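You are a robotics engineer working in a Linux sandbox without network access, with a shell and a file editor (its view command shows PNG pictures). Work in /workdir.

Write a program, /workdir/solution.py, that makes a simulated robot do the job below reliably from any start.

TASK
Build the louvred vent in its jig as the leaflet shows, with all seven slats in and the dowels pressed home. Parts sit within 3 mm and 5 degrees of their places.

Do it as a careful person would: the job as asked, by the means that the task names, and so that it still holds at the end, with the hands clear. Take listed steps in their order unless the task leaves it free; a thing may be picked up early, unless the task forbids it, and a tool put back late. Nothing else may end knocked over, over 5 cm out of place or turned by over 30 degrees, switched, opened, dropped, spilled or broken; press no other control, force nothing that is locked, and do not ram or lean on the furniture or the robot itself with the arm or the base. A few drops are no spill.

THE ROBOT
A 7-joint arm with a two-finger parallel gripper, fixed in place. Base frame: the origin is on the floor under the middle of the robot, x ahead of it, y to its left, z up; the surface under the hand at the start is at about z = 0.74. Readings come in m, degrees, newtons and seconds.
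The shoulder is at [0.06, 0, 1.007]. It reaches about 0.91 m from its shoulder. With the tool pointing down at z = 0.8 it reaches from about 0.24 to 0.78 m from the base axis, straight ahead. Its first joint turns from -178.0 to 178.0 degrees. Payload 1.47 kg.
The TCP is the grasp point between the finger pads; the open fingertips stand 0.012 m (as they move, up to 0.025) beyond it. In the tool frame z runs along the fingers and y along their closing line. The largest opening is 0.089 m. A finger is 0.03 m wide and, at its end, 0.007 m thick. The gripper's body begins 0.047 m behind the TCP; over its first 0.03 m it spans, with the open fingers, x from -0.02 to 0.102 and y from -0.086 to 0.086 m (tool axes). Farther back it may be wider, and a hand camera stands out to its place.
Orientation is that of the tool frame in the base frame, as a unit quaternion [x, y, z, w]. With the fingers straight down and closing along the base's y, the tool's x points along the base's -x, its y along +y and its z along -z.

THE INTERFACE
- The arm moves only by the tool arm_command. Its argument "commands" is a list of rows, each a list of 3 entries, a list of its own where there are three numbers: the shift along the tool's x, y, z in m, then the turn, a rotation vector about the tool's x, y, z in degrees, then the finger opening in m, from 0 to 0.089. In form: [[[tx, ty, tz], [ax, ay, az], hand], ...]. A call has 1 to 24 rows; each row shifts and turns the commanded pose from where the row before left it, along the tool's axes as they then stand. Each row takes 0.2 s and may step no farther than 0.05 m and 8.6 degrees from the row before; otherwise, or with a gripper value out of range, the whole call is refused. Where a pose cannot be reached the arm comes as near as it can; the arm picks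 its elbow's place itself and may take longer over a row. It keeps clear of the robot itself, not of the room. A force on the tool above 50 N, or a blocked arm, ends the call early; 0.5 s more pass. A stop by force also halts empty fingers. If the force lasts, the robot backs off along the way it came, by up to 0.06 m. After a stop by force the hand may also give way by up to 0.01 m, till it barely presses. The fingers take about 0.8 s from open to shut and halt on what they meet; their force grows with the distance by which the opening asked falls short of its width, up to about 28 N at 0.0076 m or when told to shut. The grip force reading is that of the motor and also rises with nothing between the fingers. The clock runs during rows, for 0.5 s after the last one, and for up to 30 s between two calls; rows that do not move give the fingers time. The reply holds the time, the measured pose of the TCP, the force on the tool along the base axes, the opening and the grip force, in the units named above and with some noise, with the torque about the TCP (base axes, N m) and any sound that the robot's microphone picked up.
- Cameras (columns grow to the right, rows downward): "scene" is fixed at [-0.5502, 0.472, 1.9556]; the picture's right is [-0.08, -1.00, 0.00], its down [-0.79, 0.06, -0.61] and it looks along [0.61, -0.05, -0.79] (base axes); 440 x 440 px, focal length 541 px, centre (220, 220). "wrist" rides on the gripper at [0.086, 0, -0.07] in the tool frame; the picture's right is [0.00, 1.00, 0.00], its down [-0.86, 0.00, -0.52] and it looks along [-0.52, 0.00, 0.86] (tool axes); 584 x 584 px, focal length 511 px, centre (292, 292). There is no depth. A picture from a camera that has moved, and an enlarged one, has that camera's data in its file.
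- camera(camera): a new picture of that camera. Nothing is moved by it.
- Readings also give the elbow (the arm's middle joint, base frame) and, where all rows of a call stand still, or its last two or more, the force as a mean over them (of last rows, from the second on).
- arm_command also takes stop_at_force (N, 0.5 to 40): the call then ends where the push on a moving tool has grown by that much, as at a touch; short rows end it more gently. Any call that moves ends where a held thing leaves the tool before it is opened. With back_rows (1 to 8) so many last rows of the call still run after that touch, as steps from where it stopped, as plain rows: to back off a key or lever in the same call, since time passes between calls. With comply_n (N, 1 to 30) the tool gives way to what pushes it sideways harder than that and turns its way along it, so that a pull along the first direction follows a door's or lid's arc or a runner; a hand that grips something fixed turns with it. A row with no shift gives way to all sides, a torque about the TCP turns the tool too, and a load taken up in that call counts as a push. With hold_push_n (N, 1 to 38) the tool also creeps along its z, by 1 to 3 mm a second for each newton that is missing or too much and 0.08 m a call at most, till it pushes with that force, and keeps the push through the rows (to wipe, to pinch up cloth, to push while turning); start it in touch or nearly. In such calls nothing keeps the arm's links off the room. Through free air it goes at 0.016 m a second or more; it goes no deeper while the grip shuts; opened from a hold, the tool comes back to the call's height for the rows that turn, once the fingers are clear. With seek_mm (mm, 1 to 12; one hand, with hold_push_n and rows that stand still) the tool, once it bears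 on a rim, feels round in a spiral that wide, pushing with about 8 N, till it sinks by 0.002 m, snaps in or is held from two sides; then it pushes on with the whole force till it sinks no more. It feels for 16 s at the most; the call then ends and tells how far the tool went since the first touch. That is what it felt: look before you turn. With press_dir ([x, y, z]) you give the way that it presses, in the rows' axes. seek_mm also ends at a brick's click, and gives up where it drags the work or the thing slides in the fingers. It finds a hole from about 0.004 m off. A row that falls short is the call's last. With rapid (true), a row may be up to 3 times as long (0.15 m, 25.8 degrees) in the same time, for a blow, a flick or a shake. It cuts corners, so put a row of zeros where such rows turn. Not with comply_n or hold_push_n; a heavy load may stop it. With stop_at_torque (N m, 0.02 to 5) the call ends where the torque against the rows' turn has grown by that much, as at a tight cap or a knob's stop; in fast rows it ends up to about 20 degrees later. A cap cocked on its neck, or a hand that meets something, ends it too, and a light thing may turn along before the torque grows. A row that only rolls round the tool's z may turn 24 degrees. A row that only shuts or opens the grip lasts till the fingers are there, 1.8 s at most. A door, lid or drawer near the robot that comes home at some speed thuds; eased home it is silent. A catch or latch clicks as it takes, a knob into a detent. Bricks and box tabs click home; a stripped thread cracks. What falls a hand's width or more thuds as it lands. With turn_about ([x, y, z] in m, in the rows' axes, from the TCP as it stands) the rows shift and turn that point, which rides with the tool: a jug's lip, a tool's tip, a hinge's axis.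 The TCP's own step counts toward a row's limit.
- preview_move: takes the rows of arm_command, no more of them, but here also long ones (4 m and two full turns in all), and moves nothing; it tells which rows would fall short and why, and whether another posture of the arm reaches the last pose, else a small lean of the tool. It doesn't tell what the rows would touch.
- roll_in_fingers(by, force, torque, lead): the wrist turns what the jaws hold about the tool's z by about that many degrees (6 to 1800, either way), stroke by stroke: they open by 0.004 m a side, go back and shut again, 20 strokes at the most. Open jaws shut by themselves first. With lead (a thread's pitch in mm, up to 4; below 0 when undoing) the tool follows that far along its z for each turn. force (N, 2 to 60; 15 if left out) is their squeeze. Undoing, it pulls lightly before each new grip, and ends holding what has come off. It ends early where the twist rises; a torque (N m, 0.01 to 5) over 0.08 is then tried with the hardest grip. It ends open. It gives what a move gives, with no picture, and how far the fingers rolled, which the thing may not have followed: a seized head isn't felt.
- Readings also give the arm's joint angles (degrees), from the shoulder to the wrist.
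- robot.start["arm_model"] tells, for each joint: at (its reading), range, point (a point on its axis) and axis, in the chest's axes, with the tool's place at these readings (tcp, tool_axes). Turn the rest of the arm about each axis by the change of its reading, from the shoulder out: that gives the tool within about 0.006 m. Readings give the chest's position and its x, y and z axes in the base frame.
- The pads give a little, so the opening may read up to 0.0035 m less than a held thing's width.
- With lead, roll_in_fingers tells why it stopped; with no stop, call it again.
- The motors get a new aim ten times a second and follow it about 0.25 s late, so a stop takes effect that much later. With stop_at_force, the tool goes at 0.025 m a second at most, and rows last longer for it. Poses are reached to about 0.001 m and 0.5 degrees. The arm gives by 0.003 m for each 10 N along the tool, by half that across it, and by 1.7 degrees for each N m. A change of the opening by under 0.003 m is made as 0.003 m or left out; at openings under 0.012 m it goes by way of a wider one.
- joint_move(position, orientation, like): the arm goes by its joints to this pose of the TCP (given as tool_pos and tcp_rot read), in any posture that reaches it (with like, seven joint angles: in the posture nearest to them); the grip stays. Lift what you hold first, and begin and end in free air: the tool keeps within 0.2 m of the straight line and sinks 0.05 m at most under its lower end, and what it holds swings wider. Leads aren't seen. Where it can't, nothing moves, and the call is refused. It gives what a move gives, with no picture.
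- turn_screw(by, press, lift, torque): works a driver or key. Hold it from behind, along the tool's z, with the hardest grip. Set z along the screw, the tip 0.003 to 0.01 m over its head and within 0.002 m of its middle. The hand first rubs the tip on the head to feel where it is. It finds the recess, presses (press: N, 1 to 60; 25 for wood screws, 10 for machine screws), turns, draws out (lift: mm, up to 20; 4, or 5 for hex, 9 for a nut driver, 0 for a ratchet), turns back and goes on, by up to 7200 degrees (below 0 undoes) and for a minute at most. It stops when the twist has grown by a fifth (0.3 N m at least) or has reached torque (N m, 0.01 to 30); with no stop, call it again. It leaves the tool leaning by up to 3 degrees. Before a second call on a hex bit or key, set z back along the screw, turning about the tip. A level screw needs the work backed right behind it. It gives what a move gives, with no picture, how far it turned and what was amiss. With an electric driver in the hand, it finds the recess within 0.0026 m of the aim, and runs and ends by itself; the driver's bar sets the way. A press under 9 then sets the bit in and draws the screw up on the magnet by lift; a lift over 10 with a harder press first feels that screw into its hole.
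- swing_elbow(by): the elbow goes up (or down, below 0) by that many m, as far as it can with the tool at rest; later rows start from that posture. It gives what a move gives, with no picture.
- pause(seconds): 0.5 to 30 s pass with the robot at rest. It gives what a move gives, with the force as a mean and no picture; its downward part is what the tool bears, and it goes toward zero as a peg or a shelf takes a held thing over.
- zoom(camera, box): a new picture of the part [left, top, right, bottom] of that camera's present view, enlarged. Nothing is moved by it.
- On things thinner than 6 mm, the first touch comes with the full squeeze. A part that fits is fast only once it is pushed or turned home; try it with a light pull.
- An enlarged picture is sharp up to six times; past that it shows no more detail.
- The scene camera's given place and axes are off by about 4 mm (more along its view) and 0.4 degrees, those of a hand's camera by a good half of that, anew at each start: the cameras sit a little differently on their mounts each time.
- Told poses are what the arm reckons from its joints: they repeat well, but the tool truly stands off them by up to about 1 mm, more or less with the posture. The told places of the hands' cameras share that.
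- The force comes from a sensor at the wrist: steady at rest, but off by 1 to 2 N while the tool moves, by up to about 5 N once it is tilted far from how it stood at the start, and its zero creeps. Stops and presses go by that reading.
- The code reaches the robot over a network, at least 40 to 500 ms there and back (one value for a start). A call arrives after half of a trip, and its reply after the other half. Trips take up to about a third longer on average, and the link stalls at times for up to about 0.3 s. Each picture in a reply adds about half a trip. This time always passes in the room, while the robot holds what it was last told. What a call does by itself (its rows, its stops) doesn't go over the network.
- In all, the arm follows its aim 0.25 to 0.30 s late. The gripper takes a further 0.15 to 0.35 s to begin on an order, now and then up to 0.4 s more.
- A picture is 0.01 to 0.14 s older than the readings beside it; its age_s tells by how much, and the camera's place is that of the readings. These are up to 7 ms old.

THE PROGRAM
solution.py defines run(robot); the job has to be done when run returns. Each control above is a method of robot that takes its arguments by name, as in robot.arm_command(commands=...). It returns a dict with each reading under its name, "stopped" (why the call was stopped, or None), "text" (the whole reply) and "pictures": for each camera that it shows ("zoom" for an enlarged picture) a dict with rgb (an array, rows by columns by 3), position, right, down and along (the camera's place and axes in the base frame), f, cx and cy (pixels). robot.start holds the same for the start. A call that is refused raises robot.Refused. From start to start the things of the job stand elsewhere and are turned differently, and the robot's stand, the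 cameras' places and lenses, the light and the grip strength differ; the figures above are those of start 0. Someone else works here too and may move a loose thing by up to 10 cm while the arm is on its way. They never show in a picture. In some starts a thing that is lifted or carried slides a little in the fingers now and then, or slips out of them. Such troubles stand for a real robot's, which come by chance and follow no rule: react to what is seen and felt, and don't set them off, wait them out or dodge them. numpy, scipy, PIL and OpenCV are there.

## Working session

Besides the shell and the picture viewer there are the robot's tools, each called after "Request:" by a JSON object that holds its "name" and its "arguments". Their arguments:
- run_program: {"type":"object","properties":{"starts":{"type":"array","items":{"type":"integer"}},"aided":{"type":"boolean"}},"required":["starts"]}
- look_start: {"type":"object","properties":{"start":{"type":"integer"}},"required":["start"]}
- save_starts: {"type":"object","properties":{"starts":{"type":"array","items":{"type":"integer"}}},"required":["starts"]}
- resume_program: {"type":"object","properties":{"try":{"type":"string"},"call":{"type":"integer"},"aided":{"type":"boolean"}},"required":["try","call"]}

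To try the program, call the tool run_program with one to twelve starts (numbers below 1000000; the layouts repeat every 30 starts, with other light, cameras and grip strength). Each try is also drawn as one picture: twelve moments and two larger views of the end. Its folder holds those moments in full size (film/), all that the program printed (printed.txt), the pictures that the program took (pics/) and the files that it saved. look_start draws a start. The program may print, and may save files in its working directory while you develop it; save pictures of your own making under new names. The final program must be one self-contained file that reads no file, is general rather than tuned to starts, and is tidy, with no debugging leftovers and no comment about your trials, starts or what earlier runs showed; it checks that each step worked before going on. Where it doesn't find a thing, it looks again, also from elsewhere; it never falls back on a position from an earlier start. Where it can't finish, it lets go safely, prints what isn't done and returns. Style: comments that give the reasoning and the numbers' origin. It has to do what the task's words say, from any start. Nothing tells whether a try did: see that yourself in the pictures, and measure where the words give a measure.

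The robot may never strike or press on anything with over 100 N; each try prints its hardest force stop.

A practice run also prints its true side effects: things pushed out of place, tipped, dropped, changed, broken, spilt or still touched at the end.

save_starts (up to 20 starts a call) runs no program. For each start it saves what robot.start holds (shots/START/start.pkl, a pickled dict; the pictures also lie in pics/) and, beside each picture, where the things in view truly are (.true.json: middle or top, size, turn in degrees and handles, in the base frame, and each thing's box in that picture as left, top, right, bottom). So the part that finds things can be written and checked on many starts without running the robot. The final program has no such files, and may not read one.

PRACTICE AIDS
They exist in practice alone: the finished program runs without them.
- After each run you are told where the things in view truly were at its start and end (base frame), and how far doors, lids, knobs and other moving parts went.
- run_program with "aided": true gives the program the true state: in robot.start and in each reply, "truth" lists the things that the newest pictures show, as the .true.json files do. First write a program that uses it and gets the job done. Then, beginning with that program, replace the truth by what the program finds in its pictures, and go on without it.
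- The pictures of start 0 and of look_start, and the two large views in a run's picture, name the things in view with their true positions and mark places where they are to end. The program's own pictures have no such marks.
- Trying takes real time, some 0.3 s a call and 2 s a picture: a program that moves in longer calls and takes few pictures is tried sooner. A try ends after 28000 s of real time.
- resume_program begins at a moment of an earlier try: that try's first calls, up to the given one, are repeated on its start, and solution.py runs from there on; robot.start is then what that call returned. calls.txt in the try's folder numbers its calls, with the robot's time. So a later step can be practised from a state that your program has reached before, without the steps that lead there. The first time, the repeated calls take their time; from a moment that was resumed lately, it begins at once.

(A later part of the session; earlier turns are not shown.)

```bash
cd /workdir && cat src/e_find.py src/f_plan.py
```

```text
# ---------------------------------------------------------------------------- finding things

class Thing:
    def __init__(self, kind, T):
        self.kind, self.pose = kind, T

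    @property
    def boxes(self):
        return [(self.pose, self.kind.half)]

    def overlaps(self, boxes):
        core = self.kind.points * (1 - 2 * MM / self.kind.half)
        axis = np.outer(np.linspace(-0.9, 0.9, 40), self.kind.half * [1, 0, 0])
        return gap(apply(self.pose, np.vstack([core, axis])), boxes) < -0.5 * MM


def boxes_of(things):
    return [B for thing in things for B in thing.boxes]


def wood_share(kind, T, pictures):
    """How much of the top has this kind's colour: (R - G) / (R + G) is 0.21 to 0.24 in red wood, 0.06 to 0.16 in pale."""
    u, v = np.meshgrid(np.linspace(-0.9, 0.9, 30), [-0.3, 0, 0.3])
    points = apply(T, np.dstack([u, v, np.ones_like(u)]) * kind.half)
    red, green, blue = np.vstack([picture.sample(points, np.eye(3)).reshape(-1, 3) for picture in pictures]).T + 1
    redness = (red - green) / (red + green)
    right = ((red - blue) / (red + blue) > 0.15) & ((redness > 0.185) == kind.red)
    right |= red > 250 * pictures[0].camera.gain[0]   # overexposed, so the colour does not tell
    return right[np.isfinite(red)].mean() if np.isfinite(red).any() else 0.0


def find_jig(pictures, level, shoulder):
    """The jig anywhere in reach, to a centimetre or so, or None."""
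    plan = Plan(pictures, shift(z=level + PLATE + JIG_RIM_Z), (-0.3, 0.9), (-0.85, 0.85), 0.004, YELLOW)
    (score, T), = plan.search(JIG_RIMS, range(0, 180, 2), 1)
    if score < 0.42:   # other things reach about 0.35, the jig 0.55 and more
        return None
    away = T[:3, 0] @ (T[:3, 3] - shoulder) > 0
    return T @ turn('z', 0 if away else 180) @ shift(z=-JIG_RIM_Z)


def find_leaflet(pictures, bench, area):
    """Its foot shows as a long bright edge just above the bench; so does the bench's front, which is left out."""
    foot = face_edges(rectangle((0, 0.1), (-0.21, 0.21)), 0)
    plan = Plan(pictures, bench @ shift(z=0.004), (0, area[0][1]), area[1], 0.003, BRIGHT)
    fits = [fit(LEAFLET_EDGES, T, pictures, [0.004, 0.012, 0.001, 0, 0.5, 1], BRIGHT)
            for _, T in plan.search(foot[foot[:, 0, 0] < 0.01], np.arange(-60, 61, 1.0), 8)]
    T, share, _ = max(fits, key=lambda result: result[1])
    return T if share > 0.55 else None


def jamb_like(T, pictures, spread):
    """Which jamb this is and which way round: only the right guess has its groove mouths on edges."""
    guesses = []
    for (side, kind), flip in itertools.product(JAMBS.items(), (0, 180)):
        placing, share, _ = fit(kind.edges, T @ turn('z', flip), pictures, spread, kind.tint)
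        x, y, z = kind.edges[:, 0].T
        mouths = kind.edges[(np.abs(x) < 0.121) & (np.abs(y * side + 0.008) < 0.0035) & (z > 0.022)]
        guesses.append((share + fit(mouths, placing, pictures, np.zeros(6), kind.tint)[1], kind, placing, share))
    return max(guesses, key=lambda guess: guess[0])[1:]


def candidates(kind, pictures, bench, area, height):
    """(score, thing) for what looks like this kind, standing with its middle at this height."""
    half = kind.half
    rim_z = 0 if kind is DOWEL else half[2] - (0.7 * MM if kind is SLAT else 0)
    rim = face_edges(rectangle((-half[0], half[0]), (-half[1], half[1])), 0, 0.002)
    step = min(10, np.degrees(0.0035 / half[:2].max()))
    plan = Plan(pictures, bench @ shift(z=height + rim_z), *area, 0.002, kind.tint)
    for score, T in plan.search(rim, np.arange(0, 180, step), 40):
        T = T @ shift(z=-rim_z)
        if score > 0.42 and wood_share(kind, T, pictures) > 0.8:
            yield score, Thing(kind, T)


def find_slat_block(slats, pictures, bench):
    """While it holds slats they hide much of it, so try it under them, slot by slot."""
    fits = []
    for slot in SLOTS:
        T = slats[0].pose @ shift(y=-slot)
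        T[2, 3] = bench[2, 3] + SLAT_BLOCK.half[2]
        inside = sum(abs(apply(inv(T), slat.pose[:3, 3])[1]) < SLAT_BLOCK.half[1] for slat in slats)
        T, share, _ = fit(SLAT_BLOCK.edges, T, pictures, [0.002, 0.001, 0, 0, 0, 0.5], WOOD, boxes_of(slats))
        fits.append((inside + share, T))
    return Thing(SLAT_BLOCK, max(fits, key=lambda result: result[0])[1])


def find_things(pictures, bench, area, wanted, taken):
    """The loose things on the bench. wanted tells how many of each kind; taken are boxes where none can be."""
    found, wanted = [], dict(wanted)
    for kinds in ((JAMBS[1], STRIP, RAIL), (SLAT, DOWEL_BLOCK, SLAT_BLOCK), (DOWEL,)):
        options = [option for kind in kinds for option in
                   candidates(kind, pictures, bench, area, kind.half[2] + (SLOT_FLOOR if kind is SLAT else 0))]
        for score, thing in sorted(options, key=lambda option: -option[0]):
            kind = thing.kind
            others = [other for other in found if {kind, other.kind} != {SLAT, SLAT_BLOCK}]
            if thing.overlaps(taken + boxes_of(others)):
                continue
            spread = [2 * MM, 2 * MM, 0, 0, 0, np.degrees(1.5 * MM / kind.half[:2].max())]
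            if kind in JAMBS.values():
                thing.kind, thing.pose, share = jamb_like(thing.pose, pictures, spread)
            else:
                edges = SLAT_TOP if kind is SLAT else kind.edges
                thing.pose, share, _ = fit(edges, thing.pose, pictures, spread, kind.tint, taken + boxes_of(found))
            # Look-alikes reach 0.8 among the red things and 1.2 among the pale; the real ones 1.2 and 1.35 or more.
            if wanted[thing.kind] and score + share > (1.0 if kind.red else 1.28):
                wanted[thing.kind] -= 1
                found.append(thing)
        slats = [thing for thing in found if thing.kind is SLAT]
        if slats and wanted[SLAT_BLOCK]:
            found.append(find_slat_block(slats, pictures, bench))
            wanted[SLAT_BLOCK] = 0
    return found


# ---------------------------------------------------------------------------- planning

PAD = 0.016          # half the width of a pad
SPARE = 0.010        # the fingers come in this much wider than a part
LET_GO = 0.006       # and open by this much to let go of it
ROOM = 0.0015        # the least gap between the hand and anything else


class Room:
    """What the hand has to keep clear of: things and walls as boxes, and the bench under them."""

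    def __init__(self, things, walls, level):
        self.boxes, self.walls, self.level = things + walls, walls, level
        self.points = box_outline(things, 0.006)

    def gap(self, T, hand):
        corners = apply(inv(T), self.points)
        corners = corners[((corners > hand.points.min(0) - 0.02) & (corners < hand.points.max(0) + 0.02)).all(1)]
        return min(gap(apply(T, hand.points), self.boxes), gap(corners, hand.boxes) if len(corners) else 1)

    def clear(self, T, hand):
        """The gap for work at T. The bench's height is known best, and a wall has to leave room to open and turn."""
        if hand.lowest(T) < self.level or gap(apply(T, BODY_POINTS), self.walls) < 0.04:
            return -1
        return self.gap(T, hand)


class Grip:
    """A way to hold a thing, with the pads' lowest corner `depth` under its top.

    The hand is turned by `yaw` against the thing; at 0 the fingers close along its y and the camera is
    on its +x side. The pads lie `offset` from its middle toward the camera's side. `lean` tips the fingers
    that way, which lifts the camera. `cost` ranks the grips of one kind.
    """

    def __init__(self, half, cost, offset, lean, depth, yaw):
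        self.cost, self.width = cost, 2 * half[0 if yaw % 180 else 1]
        self.loose = max(self.width + LET_GO, 0.0125)   # narrower openings go by way of a wider one
        a = np.radians(lean)
        tips = shift(offset + PAD * np.cos(a) * np.clip(lean / 45, -1, 1), 0, half[2] - depth + PAD * abs(np.sin(a)))
        self.tool = turn('z', yaw) @ tips @ DOWN @ turn('y', lean) @ shift(z=-tip(self.width))
        self.pivot = apply(turn('z', yaw), (offset, 0, half[2] - depth / 2))


def grips(half, choices, yaws=(0, 180)):
    """choices are (cost, offset, lean, depth) in mm and degrees."""
    return [Grip(half, cost, offset * MM, lean, depth * MM, yaw) for cost, offset, lean, depth in choices for yaw in yaws]


def carrying(half, offsets, depths):
    """Grips that only have to carry a thing; the best is upright, deep and over the middle."""
    return grips(half, [(abs(offset) / max(offsets) + abs(lean) / 30 + i / 2, offset, lean, depth)
                        for offset in sorted({*offsets, *(-offset for offset in offsets)})
                        for i, depth in enumerate(depths) for lean in (0, 15, -15, 30, -30, 45, 60)])


# A dowel close by the jig, or far off and lying crosswise, can only be taken by its ends.
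CARRYING_GRIPS = {
    **{kind: carrying(kind.half, (0, 30, 60, 90), (28, 18)) for kind in JAMBS.values()},
    RAIL: carrying(RAIL.half, (0, 20, 40, 58), (28, 14)),
    SLAT: carrying(SLAT.half, (0, 25, 50), (18,)),
    DOWEL: carrying(DOWEL.half, (0, 9), (9.2,)) + grips(DOWEL.half, [(1.2, offset, 0, 9.2) for offset in (21, -21)]) + grips(
        DOWEL.half, [(0.8, 0, 0, 9.2), (1.1, 11, 0, 9.2), (1.1, -11, 0, 9.2), (1.4, 2, 20, 9.2), (1.4, -2, -20, 9.2),
                     (1.8, 0, 33, 9.2), (2.3, 0, 45, 9.2), (2.8, 2, 60, 9.2)], yaws=(90, 270)),
    STRIP: carrying(STRIP.half, (0, 40, 80), (11.5,)),
}

# A strip too far off for any grip is raked in: the open fingers lean over it and come down behind it.
RAKES = grips(STRIP.half, [(lean / 30, 41, lean, 10.5) for lean in (25, 35, 45, 55)], yaws=(90, 270))

# Grips for building in. The camera sees about 80 mm ahead of the pads, so rails, slats and strips
# are held such that an end or a hole is in view. A lying dowel is taken by one end with the hand
# leaning 60 degrees, which leaves it leaning 30 degrees the other way once the dowel stands up.
FITTING_GRIPS = {
    **{kind: CARRYING_GRIPS[kind] for kind in JAMBS.values()},
    RAIL: grips(RAIL.half, [(cost + i / 2, offset, lean, depth) for i, depth in enumerate((28, 20)) for cost, offset, lean
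                            in ((0, 0, 15), (0.4, 15, 0), (0.6, 0, 30), (1.2, 35, -12), (1.5, -10, 45))]),
    SLAT: grips(SLAT.half, [(lean / 50 + abs(aside) / 20, max(0, 12 - lean) + aside, lean, 13 + lean / 10)
                            for lean in (0, 15, 23, 30, 35, 40, 50, 60) for aside in (0, 15, -15)[:2 + (lean > 20)]]),
    DOWEL: grips(DOWEL.half, [(abs(lean - 60) / 10, -7, lean, 9.2) for lean in (60, 55, 63)]),
    STRIP: grips(STRIP.half, [(abs(offset) / 50 + lean / 50, offset, lean, 11.5) for offset, lean in
                              ((40, 0), (65, 0), (90, 0), (22, 15), (45, 15), (8, 30), (35, 30))]),
}


class Seat:
    """Where a part belongs. It goes in along the frame's -z and first meets its guides `travel` before home.

    `lies` are its possible poses in that frame. The hand takes it in at least to `least` before
    home, and at most to `most`, with a push of no more than `push`.
    """

    def __init__(self, name, kind, frame, lies, travel, least=0.0, most=0.0, push=14):
        self.name, self.kind, self.frame, self.lies = name, kind, frame, lies
        self.travel, self.least, self.most, self.push = travel, least, most, push

    def backed(self, T, by):
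        return shift(*self.frame[:3, 2] * by) @ T

    def error(self, T):
        """How far a part at T is from home: along the way in, across it, and in degrees."""
        offset = apply(inv(self.frame), T[:3, 3])
        if self.kind is DOWEL:
            angle = np.degrees(np.arccos(min(1, abs(T[:3, 0] @ self.frame[:3, 2]))))
        else:
            angle = min(apart(self.frame @ self.lies[0] @ twin, T)[1] for twin in self.kind.twins)
        return offset[2], np.linalg.norm(offset[:2]), angle


class Planner:
    def __init__(self, kinematics):
        self.kinematics = kinematics

    def posture(self, T, room):
        """Joint angles for T with the forearm clear of the room, or None."""
        q = self.kinematics.solve(T)
        if q is None or gap(self.kinematics.link_points(q), room.boxes) < 0.05:
            return None
        return q

    def stand(self, T, room, hand):
        """The cost of having the hand at T, coming from above, and the posture there."""
        q = self.posture(T, room)
        if q is None or self.kinematics.solve_from(raised(T, 0.03), q) is None:
            return np.inf, None
        least = min(room.clear(raised(T, by), hand) for by in (0, 0.01, 0.025))
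        if least < ROOM:
            return np.inf, None
        return self.kinematics.strain(q) + max(0, 0.006 - least) / 0.004, q

    def lookout(self, T, room):
        """A pose 65 mm over T for the open hand, a little aside where reach or room ask for it; or None."""
        inward = self.kinematics.bearing(T[:3, 3]) + 180
        for by, way in [(0, 0), *itertools.product((0.02, 0.04), (0, 45, -45, 90, -90, 180))]:
            over = shift(*by * turn('z', inward + way)[:3, 0]) @ raised(T, 0.065)
            if self.posture(over, room) is not None and room.gap(over, bare_hand(OPEN)) > 0.012:
                return over
        return None

    def release(self, seat, T, room, grip):
        """How far before home the hand has to let go, T being its pose with the part at home."""
        for short in np.arange(seat.most, seat.least + 1e-6, 1.5 * MM):
            if room.clear(seat.backed(T, short), bare_hand(grip.loose)) >= ROOM:
                return short
        return None

    def takes(self, thing, choices, room):
        """(cost, grip, posture) for each grip that the hand can take on the thing, by the grips' rank."""
        for grip in sorted(choices, key=lambda grip: grip.cost):
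            T = thing.pose @ grip.tool
            cost, q = self.stand(T, room, bare_hand(grip.width + SPARE))
            if q is not None and self.lookout(T, room) is not None:
                yield grip.cost + cost, grip, q

    def transfer(self, takes, seat, room):
        """The best (cost, grip, lie) to bring a thing to the seat, or None."""
        best, best_cost = None, np.inf
        for take_cost, grip, start in takes:
            if grip.cost >= best_cost:
                break
            for lie in seat.lies:
                T = seat.frame @ lie @ grip.tool
                q = self.posture(seat.backed(T, seat.least), room) if take_cost < best_cost else None
                if q is None:
                    continue
                cost = take_cost + self.kinematics.strain(q) + abs(q[6] - start[6]) / 400
                if cost >= best_cost or self.kinematics.solve_from(raised(seat.backed(T, seat.travel), 0.04), q) is None:
                    continue
                short = self.release(seat, T, room, grip)
                if short is not None and cost + (short - seat.most) / 0.006 < best_cost:
                    best_cost = cost + (short - seat.most) / 0.006
                    best = best_cost, grip, lie
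        return best

    def lifted(self, T, q, by):
        """T raised by that much, or by as much of it as the joints allow, and the posture there."""
        for lift in np.linspace(by, 0, 5)[:4 * (by > 0)]:
            solved = self.kinematics.solve_from(raised(T, lift), q)
            if solved is not None:
                return raised(T, lift), solved
        return T, q

    def leg(self, start, goal, room, hand, height):
        """Up, across in an even sweep of the joints, and down, at the lowest clear level `height` or more above the bench.

        start and goal are (pose, posture). Returns the poses on the way, or None.
        """
        kinematics = self.kinematics
        for level in room.level + height + np.array([0, 0.015, 0.03, 0.05, 0.08, 0.12, 0.17, 0.22]):
            (A, qa), (B, qb) = (self.lifted(T, q, level - hand.lowest(T)) for T, q in (start, goal))
            count = int(max(np.abs(qb - qa).max() / 6.5, apart(A, B)[0] / 0.035, apart(A, B)[1] / 7.5)) + 1
            sweep = []
            for q in np.linspace(qa, qb, count + 1)[1:-1]:
                T = kinematics.forward(q)[0]
                T, q = self.lifted(T, q, level - hand.lowest(T))
                if (room.gap(T, hand) < 0.012 or hand.lowest(T) < room.level + 0.03
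                        or gap(kinematics.link_points(q), room.boxes) < 0.045):
                    break
                sweep.append(T)
            else:
                if count == 1 or min(room.gap(T, hand) for T in (A, B)) > 0.008:
                    # The arm lags its aim and would cut the corners without a still row at each.
                    return [A, A] * int(A is not start[0]) + sweep + [B, B] * int(B is not goal[0]) + [goal[0]]
        return None

    def drawn_in(self, T):
        """The hand at T's bearing and at an easy reach, fingers down, as (pose, posture)."""
        shoulder = self.kinematics.shoulder
        T = flat(*shoulder[:2], max(T[2, 3], shoulder[2] - 0.1), self.kinematics.bearing(T[:3, 3])) @ shift(0.4) @ DOWN
        return T, self.kinematics.solve(T)

    def route(self, start, goal, room, hand, height):
        """Poses from start to goal, both (pose, posture). A far end may need the hand drawn in to pass the leaflet."""
        for vias in ([], [start], [goal], [start, goal]):
            stops = [start] + [self.drawn_in(T) for T, _ in vias] + [goal]
            if all(q is not None for _, q in stops):
                legs = [self.leg(a, b, room, hand, height) for a, b in zip(stops, stops[1:])]
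                if all(legs):
                    return sum(legs, [])
        raise Trouble('no clear way was found')
```

```bash
cd /workdir && cat src/g_build.py
```

```text
# ---------------------------------------------------------------------------- the job

TOLD_LEVEL = 0.74


def view(target, bearing, tilt, distance):
    """The tool's pose for a picture of the target; the camera looks `tilt` from straight down toward `bearing`."""
    return (shift(*target) @ turn('z', bearing) @ DOWN @ turn('y', tilt) @ turn('z', 90) @ shift(z=-distance)
            @ inv(WRIST_CAMERA))


class Builder:
    def __init__(self, robot):
        self.robot, self.arm, self.camera = robot, Arm(robot), Camera()
        self.kinematics = self.arm.kinematics
        self.planner = Planner(self.kinematics)
        self.level = TOLD_LEVEL
        self.jig = self.leaflet = None
        self.loose, self.built = [], {}
        self.held = self.hold = self.grip = None   # the thing in the hand, its pose in the tool frame, its grip

    # ------------------------------------------------------------------ what is where

    @property
    def bench(self):
        return self.jig @ shift(z=-PLATE)

    def fixtures(self):
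        boxes = boxes_of(self.built.values())
        if self.jig is not None:
            boxes += placed(self.jig, JIG_BOXES)
        if self.leaflet is not None:
            boxes += placed(self.leaflet, LEAFLET_BOXES)
        return boxes

    def room(self, but=None):
        """All that is known to stand about, with the robot's own foot."""
        foot = placed(pose(pos=self.kinematics.shoulder), [box((-0.06, 0.06), (-0.06, 0.06), (-0.27, -0.1))])
        return Room(foot + self.fixtures() + boxes_of(thing for thing in self.loose if thing is not but),
                    [] if self.jig is None else placed(self.bench, WALLS), self.level)

    def hand(self):
        return Hand(self.grip.width, [(self.hold, self.held.kind.half)]) if self.held else Hand(self.arm.opening)

    def station(self, x):
        """The frame midway between the jambs, x along them."""
        left, right = (apply(self.built[JAMBS[side].name].pose, (x, 0, 0)) for side in (1, -1))
        return flat(*(left + right) / 2, heading(left - right) - 90)

    def seat(self, kind, place):
        both_ways = [np.eye(4), turn('z', 180)]
        if kind in JAMBS.values():
            return Seat(kind.name, kind, self.jig @ shift(0, place * JAMB_Y, kind.half[2]), [np.eye(4)], 0.0135)
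        if kind is RAIL:
            return Seat('near rail' if place < 0 else 'far rail', kind, self.station(place * SOCKET_X) @ turn('z', 90),
                        both_ways, 0.046)
        if kind is SLAT:
            # The grooves fall away from the robot at 45 degrees and hold a slat's middle 21 mm under their mouths.
            frame = self.station(MOUTHS[place] + 0.021) @ shift(z=0.002) @ turn('y', -45) @ turn('z', 90)
            return Seat(f'slat {place + 1}', kind, frame, both_ways, 0.0585, least=0.041, most=0.029, push=10)
        side, end = place
        name = 'left' if side > 0 else 'right'
        top = self.built[JAMBS[side].name].pose @ shift(0, side * HOLE_Y, JAMB_HALF[2])
        if kind is STRIP:
            return Seat(name + ' strip', kind, top @ shift(z=kind.half[2]), both_ways, 0.014)
        frame = top @ shift(end * HOLE_X, 0, kind.half[0] - HOLE_DEPTH)
        lies = [turn('z', a) @ turn('y', b) for a in range(0, 360, 30) for b in (90, -90)]
        return Seat(f"{'near' if end < 0 else 'far'} {name} dowel", kind, frame, lies, HOLE_DEPTH,
                    least=0.012, most=0.006, push=8)

    # ------------------------------------------------------------------ moving and looking

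    def travel(self, goal, height=0.07):
        """The tallest loose things, the slats in their block, stand 0.058 m high; go over them wherever they may be."""
        arm, q = self.arm, self.kinematics.solve(goal, strict=False)
        if q is None:
            raise Trouble('a pose is out of reach')
        poses = self.planner.route((arm.aim, arm.joints), (goal, q), self.room(self.held), self.hand(), height)
        arm.move(*poses, step=0.045, degrees=8.4, rest=1)
        arm.take_posture(arm.joints if self.held else q)

    def snap(self):
        picture = Picture(self.robot.camera(camera='wrist')['pictures']['wrist'], self.camera)
        picture.cover(placed(picture.tool, finger_boxes(self.arm.reply['width'])), 1.5 * MM)
        return picture

    def look_from(self, views, height):
        """A picture from the first of these poses that the arm reaches with ease, or None."""
        room, hand = self.room(), Hand(OPEN)
        for T in views:
            q = self.planner.posture(T, room)
            if q is not None and self.kinematics.strain(q) < 0.5 and room.gap(T, hand) > 0.03:
                self.arm.opening = OPEN
                self.travel(T, height)
                return self.snap()
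        return None

    def look_down_on(self, targets):
        """Pictures from 0.45 m up, which keeps the hand above the leaflet."""
        if abs(wrap(self.kinematics.bearing(targets[-1]) - self.arm.joints[0])) < abs(
                wrap(self.kinematics.bearing(targets[0]) - self.arm.joints[0])):
            targets = targets[::-1]
        pictures = [self.look_from((view(target, self.kinematics.bearing(target), tilt, 0.45 / np.cos(np.radians(tilt)))
                                    for tilt in (0, 10, -10, 20, -20, 30, -31, 40)), 0.28) for target in targets]
        return [picture for picture in pictures if picture]

    def look_round_jig(self, sides):
        """Pictures that each hold the whole jig, from these bearings in its frame."""
        ahead = heading(self.jig[:3, 0])
        pictures = [self.look_from((view(self.jig[:3, 3], ahead + side + off, tilt, 0.33) for off in (0, 20, -20)
                                    for tilt in ((-25, -15) if side else (5, -5, -15))), 0.14) for side in sides]
        return [picture for picture in pictures if picture]

    def survey(self, attempt=0):
        """Pictures of all the bench in reach; each further attempt looks from other places."""
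        x, y = 0.04 * np.array([(0, 0), (1, 1), (-1, -1), (1, -1)][attempt % 4])
        return self.look_down_on([apply(self.bench, (x + across, y + along, 0)) for along, order in
                                  ((-0.42, 1), (-0.14, -1), (0.14, 1), (0.42, -1)) for across in (-0.05, 0.2)[::order]])

    def find_jig(self):
        """First in the fixed camera's picture, else in a sweep of the wrist camera."""
        shoulder = self.kinematics.shoulder
        self.jig = find_jig([Picture(self.robot.start['pictures']['scene'], Camera())], self.level, shoulder)
        for radius in (0.45, 0.55):
            if self.jig is None:
                arc = [apply(flat(*shoulder[:2], self.level, a), (radius, 0, 0)) for a in range(-75, 76, 25)]
                self.jig = find_jig(self.look_down_on(arc), self.level, shoulder)
        if self.jig is None:
            raise Trouble('the jig was not found')

    def feel_plate(self):
        """Pictures can't well tell the plate's height from the camera's own, so touch the plate."""
        arm = self.arm
        arm.opening = 0
        home = flat(*self.jig[:3, 3], self.kinematics.bearing(self.jig[:3, 3])) @ DOWN @ shift(z=-tip(0))
        self.travel(raised(home, 0.03))
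        if not arm.follow([raised(home, -0.02)], step=0.004, stop_at_force=3):
            raise Trouble('the jig\'s plate was not felt')
        self.jig = raised(self.jig, arm.measured[2, 3] - home[2, 3])
        self.level = self.jig[2, 3] - PLATE
        arm.move(raised(home, 0.04))

    def calibrate(self):
        """The jig's place and the wrist camera's mounting, from the screws seen from three sides."""
        pictures = []
        for sides in ((90, 0, -90), (-60, 30, 120)):
            pictures += self.look_round_jig(sides)
            self.camera.error = np.eye(4)
            (_, T), = Plan(pictures, self.jig @ shift(z=JIG_RIM_Z), (-0.25, 0.25), (-0.2, 0.2), 0.003).search(
                JIG_RIMS, np.arange(-4, 5), 1)
            T, _, _ = fit(JIG_RIMS, T, pictures, [0.004, 0.004, 0, 0, 0, 1],
                          camera_spread=[0.004, 0.004, 0.004, 0.3, 0.3, 0.3])
            T = T @ shift(z=-JIG_RIM_Z)
            stops = apply(T, [[(x, y, 0.0135) for y in np.linspace(-0.06, 0.06, 25)] for x in (-0.159, 0.159)])
            colours = np.vstack([picture.sample(stops, np.eye(3)).reshape(-1, 3) for picture in pictures])
            self.camera.gain *= JIG_WOOD / np.nanmedian(colours, 0)
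            for _ in range(3):
                T, share, count = fit(JIG_SCREWS, T, pictures, [0.002, 0.002, 0, 0, 0, 0.5],
                                      camera_spread=[0.002, 0.002, 0.002, 0.3, 0.3, 0.3])
            if share > 0.5 and count > 150:
                self.jig = T
                return
        raise Trouble('the jig could not be measured')

    def take_stock(self, pictures=None):
        """Find all that is not built in yet, looking again from elsewhere while something is missing."""
        wanted = {kind: kind.count - sum(thing.kind is kind for thing in self.built.values()) for kind in KINDS}
        pictures = pictures or self.survey()
        for attempt in range(1, 3):
            leaflet = find_leaflet(pictures, self.bench, AREA)
            self.leaflet = self.leaflet if leaflet is None else leaflet
            self.loose = find_things(pictures, self.bench, AREA, wanted, self.fixtures())
            if self.leaflet is not None and len(self.loose) == sum(wanted.values()):
                return
            if attempt < 2:
                pictures = pictures + self.survey(attempt)

    def look_into_jig(self, side):
        """A picture from the left (1) or the right; the jambs, which the jig leaves some play, are measured anew."""
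        pictures = self.look_round_jig([90 * side]) or self.look_round_jig([0])
        if not pictures:
            raise Trouble('the jig cannot be looked into')
        for side, kind in JAMBS.items():
            if kind.name in self.built:
                jamb = self.built[kind.name]
                T, share, count = fit(jamb_top(side), jamb.pose, pictures, [0.0012, 0.0012, 0, 0, 0, 0.3], RED,
                                      boxes_of(thing for thing in self.built.values() if thing.kind in (DOWEL, STRIP)))
                if share > 0.4 and count > 100:
                    jamb.pose = T
        return pictures

    def see_seated(self, seat, pictures):
        """How far the seat's part shows from home along its way in, or None where it does not show there."""
        kind, home = seat.kind, seat.frame @ seat.lies[0]
        screens = placed(self.jig, JIG_BOXES) + boxes_of(thing for name, thing in self.built.items() if name != seat.name)
        # Only a slat's way in runs across the view; the depth of the other parts is felt.
        edges, spread = ((SLAT_TOP, [0.0003, 0.0003, 0.008, 0, 0.5, 0.1]) if kind is SLAT else
                         (kind.edges, [0.001, 0.001, 0.001, 0, 0, 0.3]))
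        T, share, count = fit(edges, home, pictures, spread, kind.tint, screens)
        return seat.error(T)[0] if share > 0.4 and count > 8 else None

    # ------------------------------------------------------------------ picking up

    def hover(self, T):
        over = self.planner.lookout(T, self.room())
        if over is None:
            raise Trouble('there is no room for the hand')
        self.arm.opening = OPEN
        self.travel(over)

    def pick(self, thing, grip):
        """Look at the thing from just above, grip it and lift it."""
        arm, kind = self.arm, thing.kind
        self.hover(thing.pose @ grip.tool)
        picture = self.snap()
        screens = self.room(thing).boxes
        edges = SLAT_TOP if kind is SLAT else kind.edges
        spread = [0.002, 0.002, 0, 0, 0, min(5, np.degrees(0.0015 / kind.half[0]))]
        T, share, count = fit(edges, thing.pose, [picture], spread, kind.tint, screens)
        if share < 0.4 or count < 25 or wood_share(kind, T, [picture]) < 0.8:
            raise Trouble(f'the {kind.name} is not where it was')
        thing.pose = T
        at = thing.pose @ grip.tool
        arm.set_fingers(grip.width + SPARE)
        sunk, over = 0.0, raised(at, 0.03)
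        if kind is DOWEL:
            # The pads have to reach nearly down to the bench, so they feel for it.
            touched = arm.follow([over, raised(at, 0.004)], step=0.005, stop_at_force=4) or arm.follow(
                [raised(at, -0.004)], step=0.001, stop_at_force=3)
            sunk = self.level - Hand(arm.opening).lowest(arm.measured)
            blocked = not touched or abs(sunk) > 2.5 * MM
            if not blocked:
                at = raised(at, -sunk)
                arm.move(at)
        else:
            blocked = arm.follow([over, at], step=0.005, stop_at_force=5)
        if blocked:
            arm.follow([over])
            raise Trouble(f'the fingers met something beside the {kind.name}')
        tool = raised(arm.measured, sunk)
        width = arm.set_fingers(0)
        if not -4 * MM < width - grip.width < 1.5 * MM:
            arm.set_fingers(grip.width + SPARE)
            arm.follow([over])
            raise Trouble(f'the fingers did not close on the {kind.name}')
        # The pads centre the part and square it; its place along them stays as it was seen.
        hold = inv(tool) @ thing.pose
        square = inv(grip.tool)[:3, :3]
        swivel = np.degrees(rotvec(pose(hold[:3, :3] @ square.T))[1])
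        self.held, self.grip = thing, grip
        self.hold = pose(turn('y', swivel)[:3, :3] @ square, hold[:3, 3] * [1, 0, 1])
        self.loose.remove(thing)
        arm.move(raised(at, 0.022), step=0.008)

    def see_hold(self, picture):
        """Measure how the part lies in the fingers: it can slide and swivel between the pads, and little else."""
        kind, pivot = self.held.kind, shift(*self.grip.pivot)
        edges, guess = moved(inv(pivot), kind.edges), picture.tool @ self.hold @ pivot
        # Of a dowel only the two ends show, and the lower one lies in the fingers' shade.
        tint, enough = (PALE + DARK, 6) if kind is DOWEL else (kind.tint, 20)
        for slide, swivel in ((0.001, 0.7), (0.004, 4)):
            T, share, count = fit(edges, guess, [picture], [slide, 0.0005, slide, 0.2, swivel, 0.2], tint)
            if share > 0.5 and count > enough:
                self.hold = inv(picture.tool) @ T @ inv(pivot)
                return
        raise Trouble(f'the {kind.name} is not seen in the fingers')

    # ------------------------------------------------------------------ building in

    def see_frame(self, picture):
        """Where the jambs show from this very posture, as a small move of the whole frame."""
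        if not all(kind.name in self.built for kind in JAMBS.values()):
            return np.eye(4)
        centre = picture.tool @ self.hold
        picture.cover([(centre, self.held.kind.half)], 1.5 * MM)
        centre = pose(pos=centre[:3, 3])
        edges = np.vstack([moved(inv(centre) @ self.built[kind.name].pose, jamb_top(side)) for side, kind in JAMBS.items()])
        screens = boxes_of(thing for thing in self.built.values() if thing.kind in (DOWEL, STRIP))
        T, share, count = fit(edges, centre, [picture], [0.001, 0.001, 0.0007, 0, 0, 0.15], RED, screens)
        return T @ inv(centre) if share > 0.35 and count > 15 else np.eye(4)

    def push(self, seat, home, depths, force):
        """Move the hand through these distances before home; after a touch push on while that gains way."""
        arm, left = self.arm, np.inf
        while True:
            stopped = arm.follow([seat.backed(home, by) for by in depths if by < left], step=0.003, stop_at_force=force)
            before, left = left, (arm.measured[:3, 3] - home[:3, 3]) @ seat.frame[:3, 2]
            if not stopped or before - left < MM or not depths[-1] + 2 * MM < left < seat.travel - 0.005:
                return left

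    def insert(self, seat, lie):
        """Take the held part into its seat; returns how far it still is from home."""
        arm, over = self.arm, seat.travel + 0.015
        for attempt in range(5):
            hover = seat.backed(seat.frame @ lie @ inv(self.hold), over)
            if seat.kind is STRIP:     # it would hide its dowels, so look from beside them
                hover = shift(*0.035 * np.sign(apply(inv(self.jig), seat.frame[:3, 3])[1]) * self.jig[:3, 1]) @ hover
            elif seat.kind is RAIL:    # its tail shows best over the dark plate
                hover = shift(*-0.025 * np.sign(hover[:3, 0] @ seat.frame[:3, 0]) * seat.frame[:3, 0]) @ hover
            if attempt:
                arm.move(seat.backed(arm.aim, over - left), hover, step=0.008, rest=1)
            else:
                self.travel(hover)
            picture = self.snap()
            self.see_hold(picture)
            drift = self.see_frame(picture)
            home = drift @ seat.frame @ lie @ inv(self.hold)
            short = self.planner.release(seat, home, self.room(), self.grip)
            if short is None:
                raise Trouble(f'the {seat.name} has slid too far in the fingers')
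            arm.move(*[seat.backed(home, over)] * 2, seat.backed(home, seat.travel + 0.004), step=0.012)
            left = self.push(seat, home, np.r_[np.arange(seat.travel + 0.002, seat.travel - 0.007, -0.0015),
                                               short - MM * (short == 0)], seat.push)
            # A part that catches at one end swivels between the pads under a push too light to feel.
            picture = self.snap()
            if seat.kind is not DOWEL:
                self.see_hold(picture)
            along, across, angle = seat.error(inv(drift) @ picture.tool @ self.hold)
            if along < seat.least + 0.002 and angle < 2.5:
                return along
        raise Trouble(f'the {seat.name} does not go in')

    def let_go(self, way):
        """Open a little and draw the fingers back the way they came."""
        arm = self.arm
        self.held.pose = arm.measured @ self.hold
        arm.set_fingers(self.grip.loose)
        self.held = None
        arm.follow([shift(*way * 0.035) @ arm.aim], step=0.009)

    def press(self, seat, spot, start, force):
        """Push a spot (in the seat's frame) home with the shut fingers; returns how far it stays short."""
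        arm, hand = self.arm, Hand(0)
        room = self.room()
        point = apply(seat.frame, spot)
        options = []
        for a in range(0, 360, 90):
            T = flat(*point, heading(self.jig[:3, 0]) + a) @ DOWN @ shift(z=-tip(0))
            q = self.planner.posture(T, room)
            if q is not None and room.gap(raised(T, 0.002), hand) > 0:
                options.append((self.kinematics.strain(q) + abs(q[6] - arm.joints[6]) / 400, a, T))
        if not options:
            raise Trouble(f'the fingers cannot get at the {seat.name}')
        home = min(options, key=lambda option: option[:2])[2]
        arm.opening = 0
        self.travel(seat.backed(home, start + 0.008), 0.085)
        way, idle = seat.frame[:3, 2], np.array(arm.reply['ft_force'])
        arm.follow([seat.backed(home, -0.004)], step=0.002, stop_at_force=4)
        # The arm gives sideways under a push, by up to 0.4 of it, which would cock and wedge a dowel.
        # So push on in small steps and steer the side force out.
        for _ in range(30):
            felt = np.array(arm.reply['ft_force']) - idle
            left = (arm.measured[:3, 3] - home[:3, 3]) @ way
            if felt @ way > force or left < -2.5 * MM or arm.follow(
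                    [shift(*0.35 * MM * (felt - way * (felt @ way)) - 0.002 * way) @ arm.aim], rest=2):
                break
        arm.follow([seat.backed(home, max(left, 0) + by) for by in (0.003, 0.02)], step=0.008)
        return left

    def free_spots(self, thing):
        """Seats on the bare bench, the handiest first: at an easy reach, and near the jig."""
        kind, room = thing.kind, self.room(thing)
        spots = [flat(*apply(self.bench, (x, y, 0)) + [0, 0, kind.half[2]], heading(self.jig[:3, 0]) + a)
                 for x in np.arange(*BENCH[0], 0.04) for y in np.arange(*BENCH[1], 0.04) for a in range(0, 180, 30)]
        spots.sort(key=lambda T: 3 * abs(self.kinematics.radius(T[:3, 3]) - 0.42) + apart(T, self.jig)[0])
        for T in spots:
            points = apply(T, kind.points)
            on_bench = apply(inv(self.bench), points)[:, :2, None] - BENCH
            if (on_bench * [1, -1]).min() > 0.04 and gap(points, room.boxes) > 0.025:
                yield Seat('bench', kind, T, [np.eye(4), turn('z', 180)], 0.004)

    def set_down(self, spot, lie):
        """Lower the held part till the bench bears it."""
        home = spot.frame @ lie @ inv(self.hold)
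        self.travel(raised(home, spot.travel + 0.02))
        if not self.arm.follow([raised(home, -0.012)], step=0.002, stop_at_force=3):
            raise Trouble(f'the bench was not felt under the {self.held.kind.name}')
        thing = self.held
        self.let_go(spot.frame[:3, 2])
        thing.pose = flat(*thing.pose[:2, 3], spot.frame[2, 3], heading(thing.pose[:3, 0]))
        self.loose.append(thing)

    def stage(self, things, seat):
        """Move one of these parts, none of which can be built in from where it lies, to a place from where it can."""
        planner, kind = self.planner, seat.kind
        for thing in things:
            room, options = self.room(thing), []
            takes = list(itertools.islice(planner.takes(thing, CARRYING_GRIPS[kind], room), 8))
            for spot in itertools.islice(self.free_spots(thing), 150 * bool(takes)):
                there = planner.transfer(takes, spot, room)
                onward = there and planner.transfer(planner.takes(Thing(kind, spot.frame), FITTING_GRIPS[kind], room), seat, room)
                if onward:
                    options.append((there[0] + onward[0], spot, *there[1:]))
                if len(options) > 5:
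                    break
            if options:
                _, spot, grip, lie = min(options, key=lambda option: option[0])
                self.pick(thing, grip)
                return self.set_down(spot, lie)
        if kind is not STRIP:
            raise Trouble(f'no grip takes a {kind.name} from where it lies')
        self.rake_in(things[0])

    def rake_in(self, strip):
        room, options = self.room(), []
        for rake, along in itertools.product(RAKES, np.arange(-0.16, 0.161, 0.04)):
            T = strip.pose @ shift(along) @ rake.tool
            inward = -T[:3, 0] * [1, 1, 0] / np.linalg.norm(T[:2, 0])
            if inward @ (T[:3, 3] - self.kinematics.shoulder) < 0:
                cost, _ = self.planner.stand(T, room, bare_hand(OPEN))
                options.append((rake.cost + cost + abs(along) / 0.04, T, inward))
        cost, T, inward = min(options, key=lambda option: option[0])
        if cost == np.inf:
            raise Trouble('a cover strip is out of reach')
        arm = self.arm
        self.hover(T)
        if not arm.follow([raised(T, 0.03), T], step=0.005, stop_at_force=4):
            arm.follow([shift(*inward * 0.09) @ T], step=0.005, stop_at_force=6)
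        arm.follow([shift(*-inward * 0.006) @ arm.aim, raised(arm.aim, 0.06)], step=0.01)
        self.take_stock()

    def plan(self, seat):
        """The handiest loose part for the seat, its grip and how it is to lie there."""
        for _ in range(3):
            things = sorted((thing for thing in self.loose if thing.kind is seat.kind),
                            key=lambda thing: self.kinematics.radius(thing.pose[:3, 3]))
            if not things:
                raise Trouble(f'no {seat.kind.name} is to be found')
            for thing in things:
                room = self.room(thing)
                plan = self.planner.transfer(self.planner.takes(thing, FITTING_GRIPS[seat.kind], room), seat, room)
                if plan:
                    return thing, *plan[1:]
            self.stage(things, seat)
        raise Trouble(f'no grip takes a {seat.kind.name} to its place')

    def build_in(self, kind, place):
        seat = self.seat(kind, place)
        if seat.name not in self.built:
            thing, grip, lie = self.plan(seat)
            self.pick(thing, grip)
            self.insert(seat, lie)
            self.let_go(seat.frame[:3, 2])
            thing.pose = seat.frame @ lie
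            self.built[seat.name] = thing
        if kind is DOWEL:
            # The press fit takes 10 to 14 N; it is felt to be home where a harder push gains no more way.
            left = seat.least
            for force in (28, 36):
                left = self.press(seat, (0, 0, kind.half[0]), left, force)
                if left < 1.5 * MM:
                    break
            else:
                raise Trouble(f'the {seat.name} stands {left / MM:.0f} mm proud')
        for _ in range(3):
            left = self.check(kind, place)
            if left < 2 * MM:
                return
            if kind is SLAT:   # its own weight has not taken it all the way
                self.press(seat, (0, -0.0028, SLAT_HALF[2] - 0.0006), left, 10)
        raise Trouble(f'the {seat.name} stays {left / MM:.0f} mm short of home')

    def check(self, kind, place):
        """How far a part that was let go of shows from home; it is struck off the list if no picture shows it there."""
        across = apply(inv(self.jig), self.seat(kind, place).frame[:3, 3])[1]
        first = np.sign(across) if abs(across) > 0.03 else -np.sign(self.arm.joints[6])
        for side in (first, -first):
            pictures = self.look_into_jig(side)
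            seat = self.seat(kind, place)
            left = self.see_seated(seat, pictures)
            if left is not None:
                return left
        del self.built[seat.name]
        raise Trouble(f'the {seat.name} is not seen in its place')

    def recover(self):
        """After a trouble: put back what is still in the hand, and look at everything afresh."""
        arm = self.arm
        if self.held and arm.set_fingers(0) > self.grip.width - 4 * MM:
            self.set_down(Seat('bench', self.held.kind, self.held.pose, [np.eye(4)], 0.016), np.eye(4))
        self.held = None
        arm.follow([raised(arm.aim, 0.03)])
        self.take_stock()

    def prepare(self):
        self.find_jig()
        pictures = self.survey()
        self.leaflet = find_leaflet(pictures, self.bench, AREA)
        self.feel_plate()
        self.calibrate()
        self.take_stock(pictures)


STEPS = ([(JAMBS[side], side) for side in (1, -1)] + [(RAIL, end) for end in (-1, 1)] + [(SLAT, k) for k in range(7)]
         + [(DOWEL, (side, end)) for side in (1, -1) for end in (-1, 1)] + [(STRIP, (side, 0)) for side in (1, -1)])
```

```bash
cd /workdir && cat dev/wrap.py dev/mk.py dev/ov.py dev/ed.py dev/ctx.sh dev/t4.py dev/sets.py dev/lib.py; ls runs/017_start0 runs/017_start0/pics | head -40
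```

```text
# ================= dev instrumentation
import pickle,time,traceback,builtins
np.set_printoptions(precision=2,suppress=True,linewidth=200)
LOG=[]; NCALL=[0]; TXT=[]
def print(*a): TXT.append(' '.join(str(x) for x in a))
def P6(T): return np.r_[T[:3,3]*1e3,np.degrees(rotvec(T))].round(2)
def P4(T): return np.r_[T[:3,3]*1e3,heading(T[:3,0])].round(1)
_init=Picture.__init__
def _pinit(self,data,camera):
    _init(self,data,camera); self.n=len(LOG); LOG.append(dict(data=data,fits=[],call=NCALL[0]))
Picture.__init__=_pinit
_fit=fit
def fit(edges,guess,pictures,spread,tint=WOOD,screens=(),camera_spread=None):
    r=_fit(edges,guess,pictures,spread,tint,screens,camera_spread)
    who=sys._getframe(1).f_code.co_name
    if who not in('find_things','jamb_like','find_leaflet','find_slat_block','<listcomp>'):
        print('    fit',who,'pic',pictures[0].n,'d',P6(inv(guess)@r[0]),'share %.2f n %d'%r[1:])
        for p in pictures: LOG[p.n]['fits'].append(dict(who=who,edges=edges.astype(np.float32),guess=guess,T=r[0],spread=spread,tint=tint,screens=screens,err=p.camera.error,gain=p.camera.gain.copy(),mask=np.packbits(np.isnan(p.rgb[...,0]))))
    return r
import sys
class Spy:
    def __init__(s,r): s.r=r; s.start=r.start; s.Refused=r.Refused
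    def __getattr__(s,n):
        def f(**k):
            NCALL[0]+=1; r=getattr(s.r,n)(**k)
            if n=='arm_command' and (len(k)>1 or r['stopped']): print('    call',NCALL[0],'t',r['time_s'],'F',r['ft_force'],'M',r['torque'],'w',r['width'],(r['stopped'] or '')[:70])
            if 'short' in r['text'] or 'reach' in r['text'] or 'thud' in r['text'] or (r['stopped'] and 'as much as' not in r['stopped']) or 'sound' in r['text']: print('    TEXT',NCALL[0],r['text'].split('elbow:')[-1][:400].replace('\n',' | '))
            return r
        return f
def _trace(name,after=None):
    f=getattr(Builder,name)
    def g(self,*a,**k):
        r=f(self,*a,**k)
        if after: after(self,r,*a)
        return r
    setattr(Builder,name,g)
_trace('travel',lambda s,r,*a:print('    at',P4(s.arm.aim),'q',s.arm.joints.round().astype(int),'off',P6(inv(s.arm.aim)@s.arm.measured)[:3]))
_trace('calibrate',lambda s,r:print('JIG',P4(s.jig),'cam',P6(s.camera.error)))
_trace('take_stock',lambda s,r,*a:print('STOCK',[(t.kind.name,*P4(t.pose).round().astype(int).tolist()) for t in s.loose],None if s.leaflet is None else P4(s.leaflet)))
_trace('pick',lambda s,r,t,g:print('  picked',t.kind.name,'grip',P6(g.tool),'cost',round(g.cost,2),'w',s.arm.reply['width']))
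_trace('insert',lambda s,r,*a:print('  inserted, left %.1f'%(r*1e3)))
_trace('press',lambda s,r,*a:print('  pressed, left %.1f'%(r*1e3)))
_trace('check',lambda s,r,*a:print('  checked, left %.1f'%(r*1e3)))
_err=Seat.error
def _e(self,T):
    r=_err(self,T)
    if sys._getframe(1).f_code.co_name=='insert': print('    seat error %.1f %.1f %.1f'%(r[0]*1e3,r[1]*1e3,r[2]))
    return r
Seat.error=_e
_trace('feel_plate',lambda s,r:print('LEVEL',s.level))
_trace('set_down',lambda s,r,*a:print('  set down',P4(s.loose[-1].pose)))
_trace('look_into_jig',lambda s,r,*a:print('  frame',[(n,P4(inv(s.jig)@t.pose)) for n,t in s.built.items() if 'jamb' in n]))
def save_state(b,name):
    th=lambda t:(t.kind.name,t.pose)
    pickle.dump(dict(call=NCALL[0],err=b.camera.error,gain=b.camera.gain,level=b.level,jig=b.jig,leaflet=b.leaflet,loose=[th(t) for t in b.loose],built={n:th(t) for n,t in b.built.items()},aim=b.arm.aim,opening=b.arm.opening,model=MODEL[0]),open(name,'wb'))
def load_state(b,d):
    K={k.name:k for k in KINDS}; th=lambda t:Thing(K[t[0]],t[1])
    b.camera.error,b.level,b.jig,b.leaflet=d['err'],d['level'],d['jig'],d['leaflet']; b.loose=[th(t) for t in d['loose']]; b.built={n:th(t) for n,t in d['built'].items()}
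    b.camera.gain=d['gain']
    b.arm.aim,b.arm.opening=d['aim'],d['opening']; NCALL[0]=d['call']
MODEL=[None]
def run(robot):
    robot=Spy(robot); t0=time.time()
    if STATE: robot.start={**robot.start,**STATE['model']}
    MODEL[0]={k:robot.start[k] for k in('arm_model','chest position')}
    b=Builder(robot)
    try:
        if STATE: load_state(b,STATE)
        else: b.prepare()
        if EXTRA: EXTRA(b)
        for i,(kind,place) in enumerate(STEPS):
            if not FIRST<=i<LAST: continue
            save_state(b,'state%d.pkl'%i); print('STEP',i,kind.name,place,'call',NCALL[0],'t',b.arm.reply['time_s'],'real',round(time.time()-t0))
            for attempt in range(3):
                try: b.build_in(kind,place); break
                except Trouble as e:
                    print('TROUBLE',e,'call',NCALL[0],'w',b.arm.reply['width'],P4(b.arm.measured)); b.robot.camera(camera='scene'); b.snap(); b.recover()
            else: print('Not done',i); break
        save_state(b,'state%d.pkl'%LAST); print('END call',NCALL[0],'t',b.arm.reply['time_s'],'real',round(time.time()-t0))
    except Exception: print(traceback.format_exc())
    pickle.dump(LOG,open('log.pkl','wb')); open('log.txt','w').write('\n'.join(TXT)+'\n')
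    builtins.print('; '.join(t[:70] if t[:3]!='Tra' else t[-120:] for t in TXT if t[:3] in('TRO','Tra','END','Not'))[:600])
import sys,glob,pickle
# mk.py final | mk.py first last [run]
src=''.join(open(f).read() for f in sorted(glob.glob('/workdir/src/*.py')))
if sys.argv[1]!='final':
    first,last=int(sys.argv[1]),int(sys.argv[2]); st=None
    if len(sys.argv)>3:
        d=glob.glob('/workdir/runs/%03d_*'%int(sys.argv[3]))[0]; st=open(d+'/state%d.pkl'%first,'rb').read(); print(d,'call',pickle.loads(st)['call'])
    src+=open('/workdir/dev/wrap.py').read()+'\nFIRST,LAST=%d,%d\nSTATE=%s\n'%(first,last,'pickle.loads(%r)'%st if st else None)
    src+=open(sys.argv[4]).read() if len(sys.argv)>4 else 'EXTRA=None\n'
open('/workdir/solution.py','w').write(src)
# ov.py run 'pic list' cols [k] [crop]
exec(open('/workdir/dev/lib.py').read())
def getpic(e,f=None):
    cam=Camera(); p=Picture(e['data'],cam)
    if f is not None:
        cam.error=f['err']; cam.gain=f.get('gain',np.ones(3)); p.rgb[np.unpackbits(f['mask'])[:p.rgb[...,0].size].reshape(p.rgb.shape[:2])>0]=np.nan
    return p
def draw(e,k=1,crop=None):
    im=cv2.resize(e['data']['rgb'],None,fx=k,fy=k,interpolation=cv2.INTER_CUBIC)
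    last={}
    for f in e['fits']: last[(f['who'],tuple(np.round(f['guess'][:3,3],2)))]=f
    for f in last.values():
        p=getpic(e,f); pt,ac,px,dr=p.profiles(moved(f['T'],f['edges'].astype(float)),np.linspace(-.001,.001,11),f['tint'],f['screens'])
        for (u,v),d in zip((p.pixels(pt)+.5)*k-.5,dr): cv2.circle(im,(int(round(u)),int(round(v))),0 if k<1.4 else 1,(0,255,255) if d[3:8].max()>16 else (255,0,255),-1)
    if crop: im=im[int(crop[1]*k):int(crop[3]*k),int(crop[0]*k):int(crop[2]*k)]
    return np.ascontiguousarray(im)
if __name__=='__main__' and len(sys.argv)>3:
    L=load(sys.argv[1]); idx=eval(sys.argv[2]); c=int(sys.argv[3]); k=float(sys.argv[4]) if len(sys.argv)>4 else 1; crop=eval(sys.argv[5]) if len(sys.argv)>5 else None
    ims=[draw(L[i],k,crop) for i in idx]; show(vcat([hcat(ims[i:i+c]) for i in range(0,len(ims),c)]))
def sub(f,a,b,n=1):
    s=open(f).read(); assert s.count(a)>=1,(f,a); open(f,'w').write(s.replace(a,b) if n==0 else s.replace(a,b,n))
def cut(f,a,b,new):
    s=open(f).read(); i=s.index(a); j=s.index(b,i); open(f,'w').write(s[:i]+new+s[j:])
A,B,C,D,E,F,G=['/workdir/src/'+n+'.py' for n in('a_head','b_arm','c_eyes','d_parts','e_find','f_plan','g_build')]
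W='/workdir/dev/wrap.py'
# ctx.sh run start pattern before after maxmatches
grep -v '^ *File\|^ *\^\|~~~' runs/$(printf %03d $1)_start$2/log.txt | grep -m ${6:-1} -B${4:-6} -A${5:-0} "$3" | sed 's/  */ /g; s/stopped in //; s/the force on the tool changed by as much.*/touch/; s/-0\. /0 /g; s/ 0\. / 0 /g' | cut -c1-${W:-170}
exec(open('/workdir/dev/lib.py').read())
class R: pass
def builder(run,start,step):
    d=pickle.load(open(f'/workdir/runs/{run:03d}_start{start}/state{step}.pkl','rb'))
    r=R(); r.start=pickle.load(open(f'/workdir/shots/{start%30}/start.pkl','rb')); b=Builder(r)
    K={k.name:k for k in KINDS}; th=lambda t:Thing(K[t[0]],t[1])
    b.camera.error,b.level,b.jig,b.leaflet=d['err'],d['level'],d['jig'],d['leaflet']; b.loose=[th(t) for t in d['loose']]; b.built={n:th(t) for n,t in d['built'].items()}
    return b
if __name__=='__main__':
    b=builder(15,0,4); K=b.kinematics
    q=np.array([46,-20,48,165,-56,54,-162.]); T=K.forward(q)[0]; print(P4(T),K.low,K.high)
    for h in (0,.02,.05,.1,.15,.2,.3):
        print(h,K.solve_from(raised(T,h),q),K.solve(raised(T,h)))
    g=view(b.jig[:3,3],heading(b.jig[:3,0])+90,-25,.33); t=time.time()
    ps=b.planner.route((T,q),(g,K.solve(g)),b.room(),Hand(OPEN),.14); print(time.time()-t)
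    for p in ps: print(P4(p),Hand(OPEN).lowest(p)-.74)
exec(open('/workdir/dev/lib.py').read())
import os
SETS={0:'15:0',3:'15:3',**{k:'16:%d'%k for k in (1,4,5,6,7,8,9,10,11,13,15,19)}}
def truth(i):
    out=[]
    for f in glob.glob(f'/workdir/shots/{i%30}/pics/*.true.json'):
        for t in json.load(open(f))['things']:
            if not any(np.linalg.norm(np.array(t['centre'])-o[1])<.003 for o in out): out.append((t['name'],np.array(t['centre']),t['yaw']))
    return out
def wrist(e,cam):
    p=Picture(e['data'],cam); p.cover(placed(p.tool,finger_boxes(OPEN)),1.5*MM); return p
def getset(k):
    L=load(SETS[k]); cal=[i for i,e in enumerate(L) if any(f['who']=='calibrate' for f in e['fits'])]
    f=[f for f in L[cal[0]]['fits'] if f['who']=='calibrate'][-1]; cam=Camera(); cam.error=f['err']
    stops=apply(f['T'],[[(x,y,0.0135) for y in np.linspace(-0.06,0.06,25)] for x in (-0.159,0.159)])
    cam.gain*=JIG_WOOD/np.nanmedian(np.vstack([wrist(L[i],cam).sample(stops,np.eye(3)).reshape(-1,3) for i in cal]),0)
    return L,cam,f['T'],[e for e in L[1:cal[0]]][-8:],[L[i] for i in cal]
import glob,pickle,sys,time,json
for f in sorted(glob.glob('/workdir/src/*.py')): exec(compile(open(f).read(),f,'exec'))
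np.set_printoptions(precision=3,suppress=True,linewidth=200)
sys.path.insert(0,'/workdir/dev')
from meas import hcat,vcat,show,grid
def rundir(n): return glob.glob('/workdir/runs/%03d_start%s'%(int(str(n).split(':')[0]),(str(n).split(':')+['*'])[1]))[0]
def load(n): return pickle.load(open(rundir(n)+'/log.pkl','rb'))
def P6(T): return np.r_[T[:3,3]*1e3,np.degrees(rotvec(T))].round(2)
def P4(T): return np.r_[T[:3,3]*1e3,heading(T[:3,0])].round(2)
def overlay(pic,items,k=1,crop=None):
    im=u8(pic.rgb)
    im=cv2.resize(im,None,fx=k,fy=k,interpolation=cv2.INTER_CUBIC)
    for e,T in items:
        p=pic.profiles(moved(T,e),np.linspace(-.001,.001,5),WOOD,())[0]
        for u,v in (pic.pixels(p)+.5)*k-.5:
            if 0<=u<im.shape[1]-1 and 0<=v<im.shape[0]-1: cv2.circle(im,(int(round(u)),int(round(v))),0 if k<2 else 1,(0,255,255),-1)
    if crop: im=im[crop[1]*k:crop[3]*k,crop[0]*k:crop[2]*k]
    return np.ascontiguousarray(im)
def ortho(pic,F,ru,rv,res):
    a,b=np.meshgrid(np.arange(ru[0],ru[1],res),np.arange(rv[0],rv[1],res))
    uv=pic.pixels(apply(F,np.dstack([a,b,0*a]))).astype(np.float32)
    return cv2.remap(u8(pic.rgb),uv[...,0],uv[...,1],cv2.INTER_LINEAR)
def u8(a): return np.where(np.isfinite(a),a,np.float32([0,0,70])).astype(np.uint8)
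runs/017_start0:
calls.txt
film
film.png
log.pkl
log.txt
pics
printed.txt
solution.py
state0.pkl
state1.pkl
state2.pkl
state3.pkl

runs/017_start0/pics:
000_scene.json
000_scene.png
000_wrist.json
000_wrist.png
004_wrist.json
004_wrist.png
008_wrist.json
008_wrist.png
010_wrist.json
010_wrist.png
013_wrist.json
013_wrist.png
017_wrist.json
017_wrist.png
019_wrist.json
019_wrist.png
022_wrist.json
022_wrist.png
025_wrist.json
025_wrist.png
035_wrist.json
035_wrist.png
037_wrist.json
037_wrist.png
042_wrist.json
```

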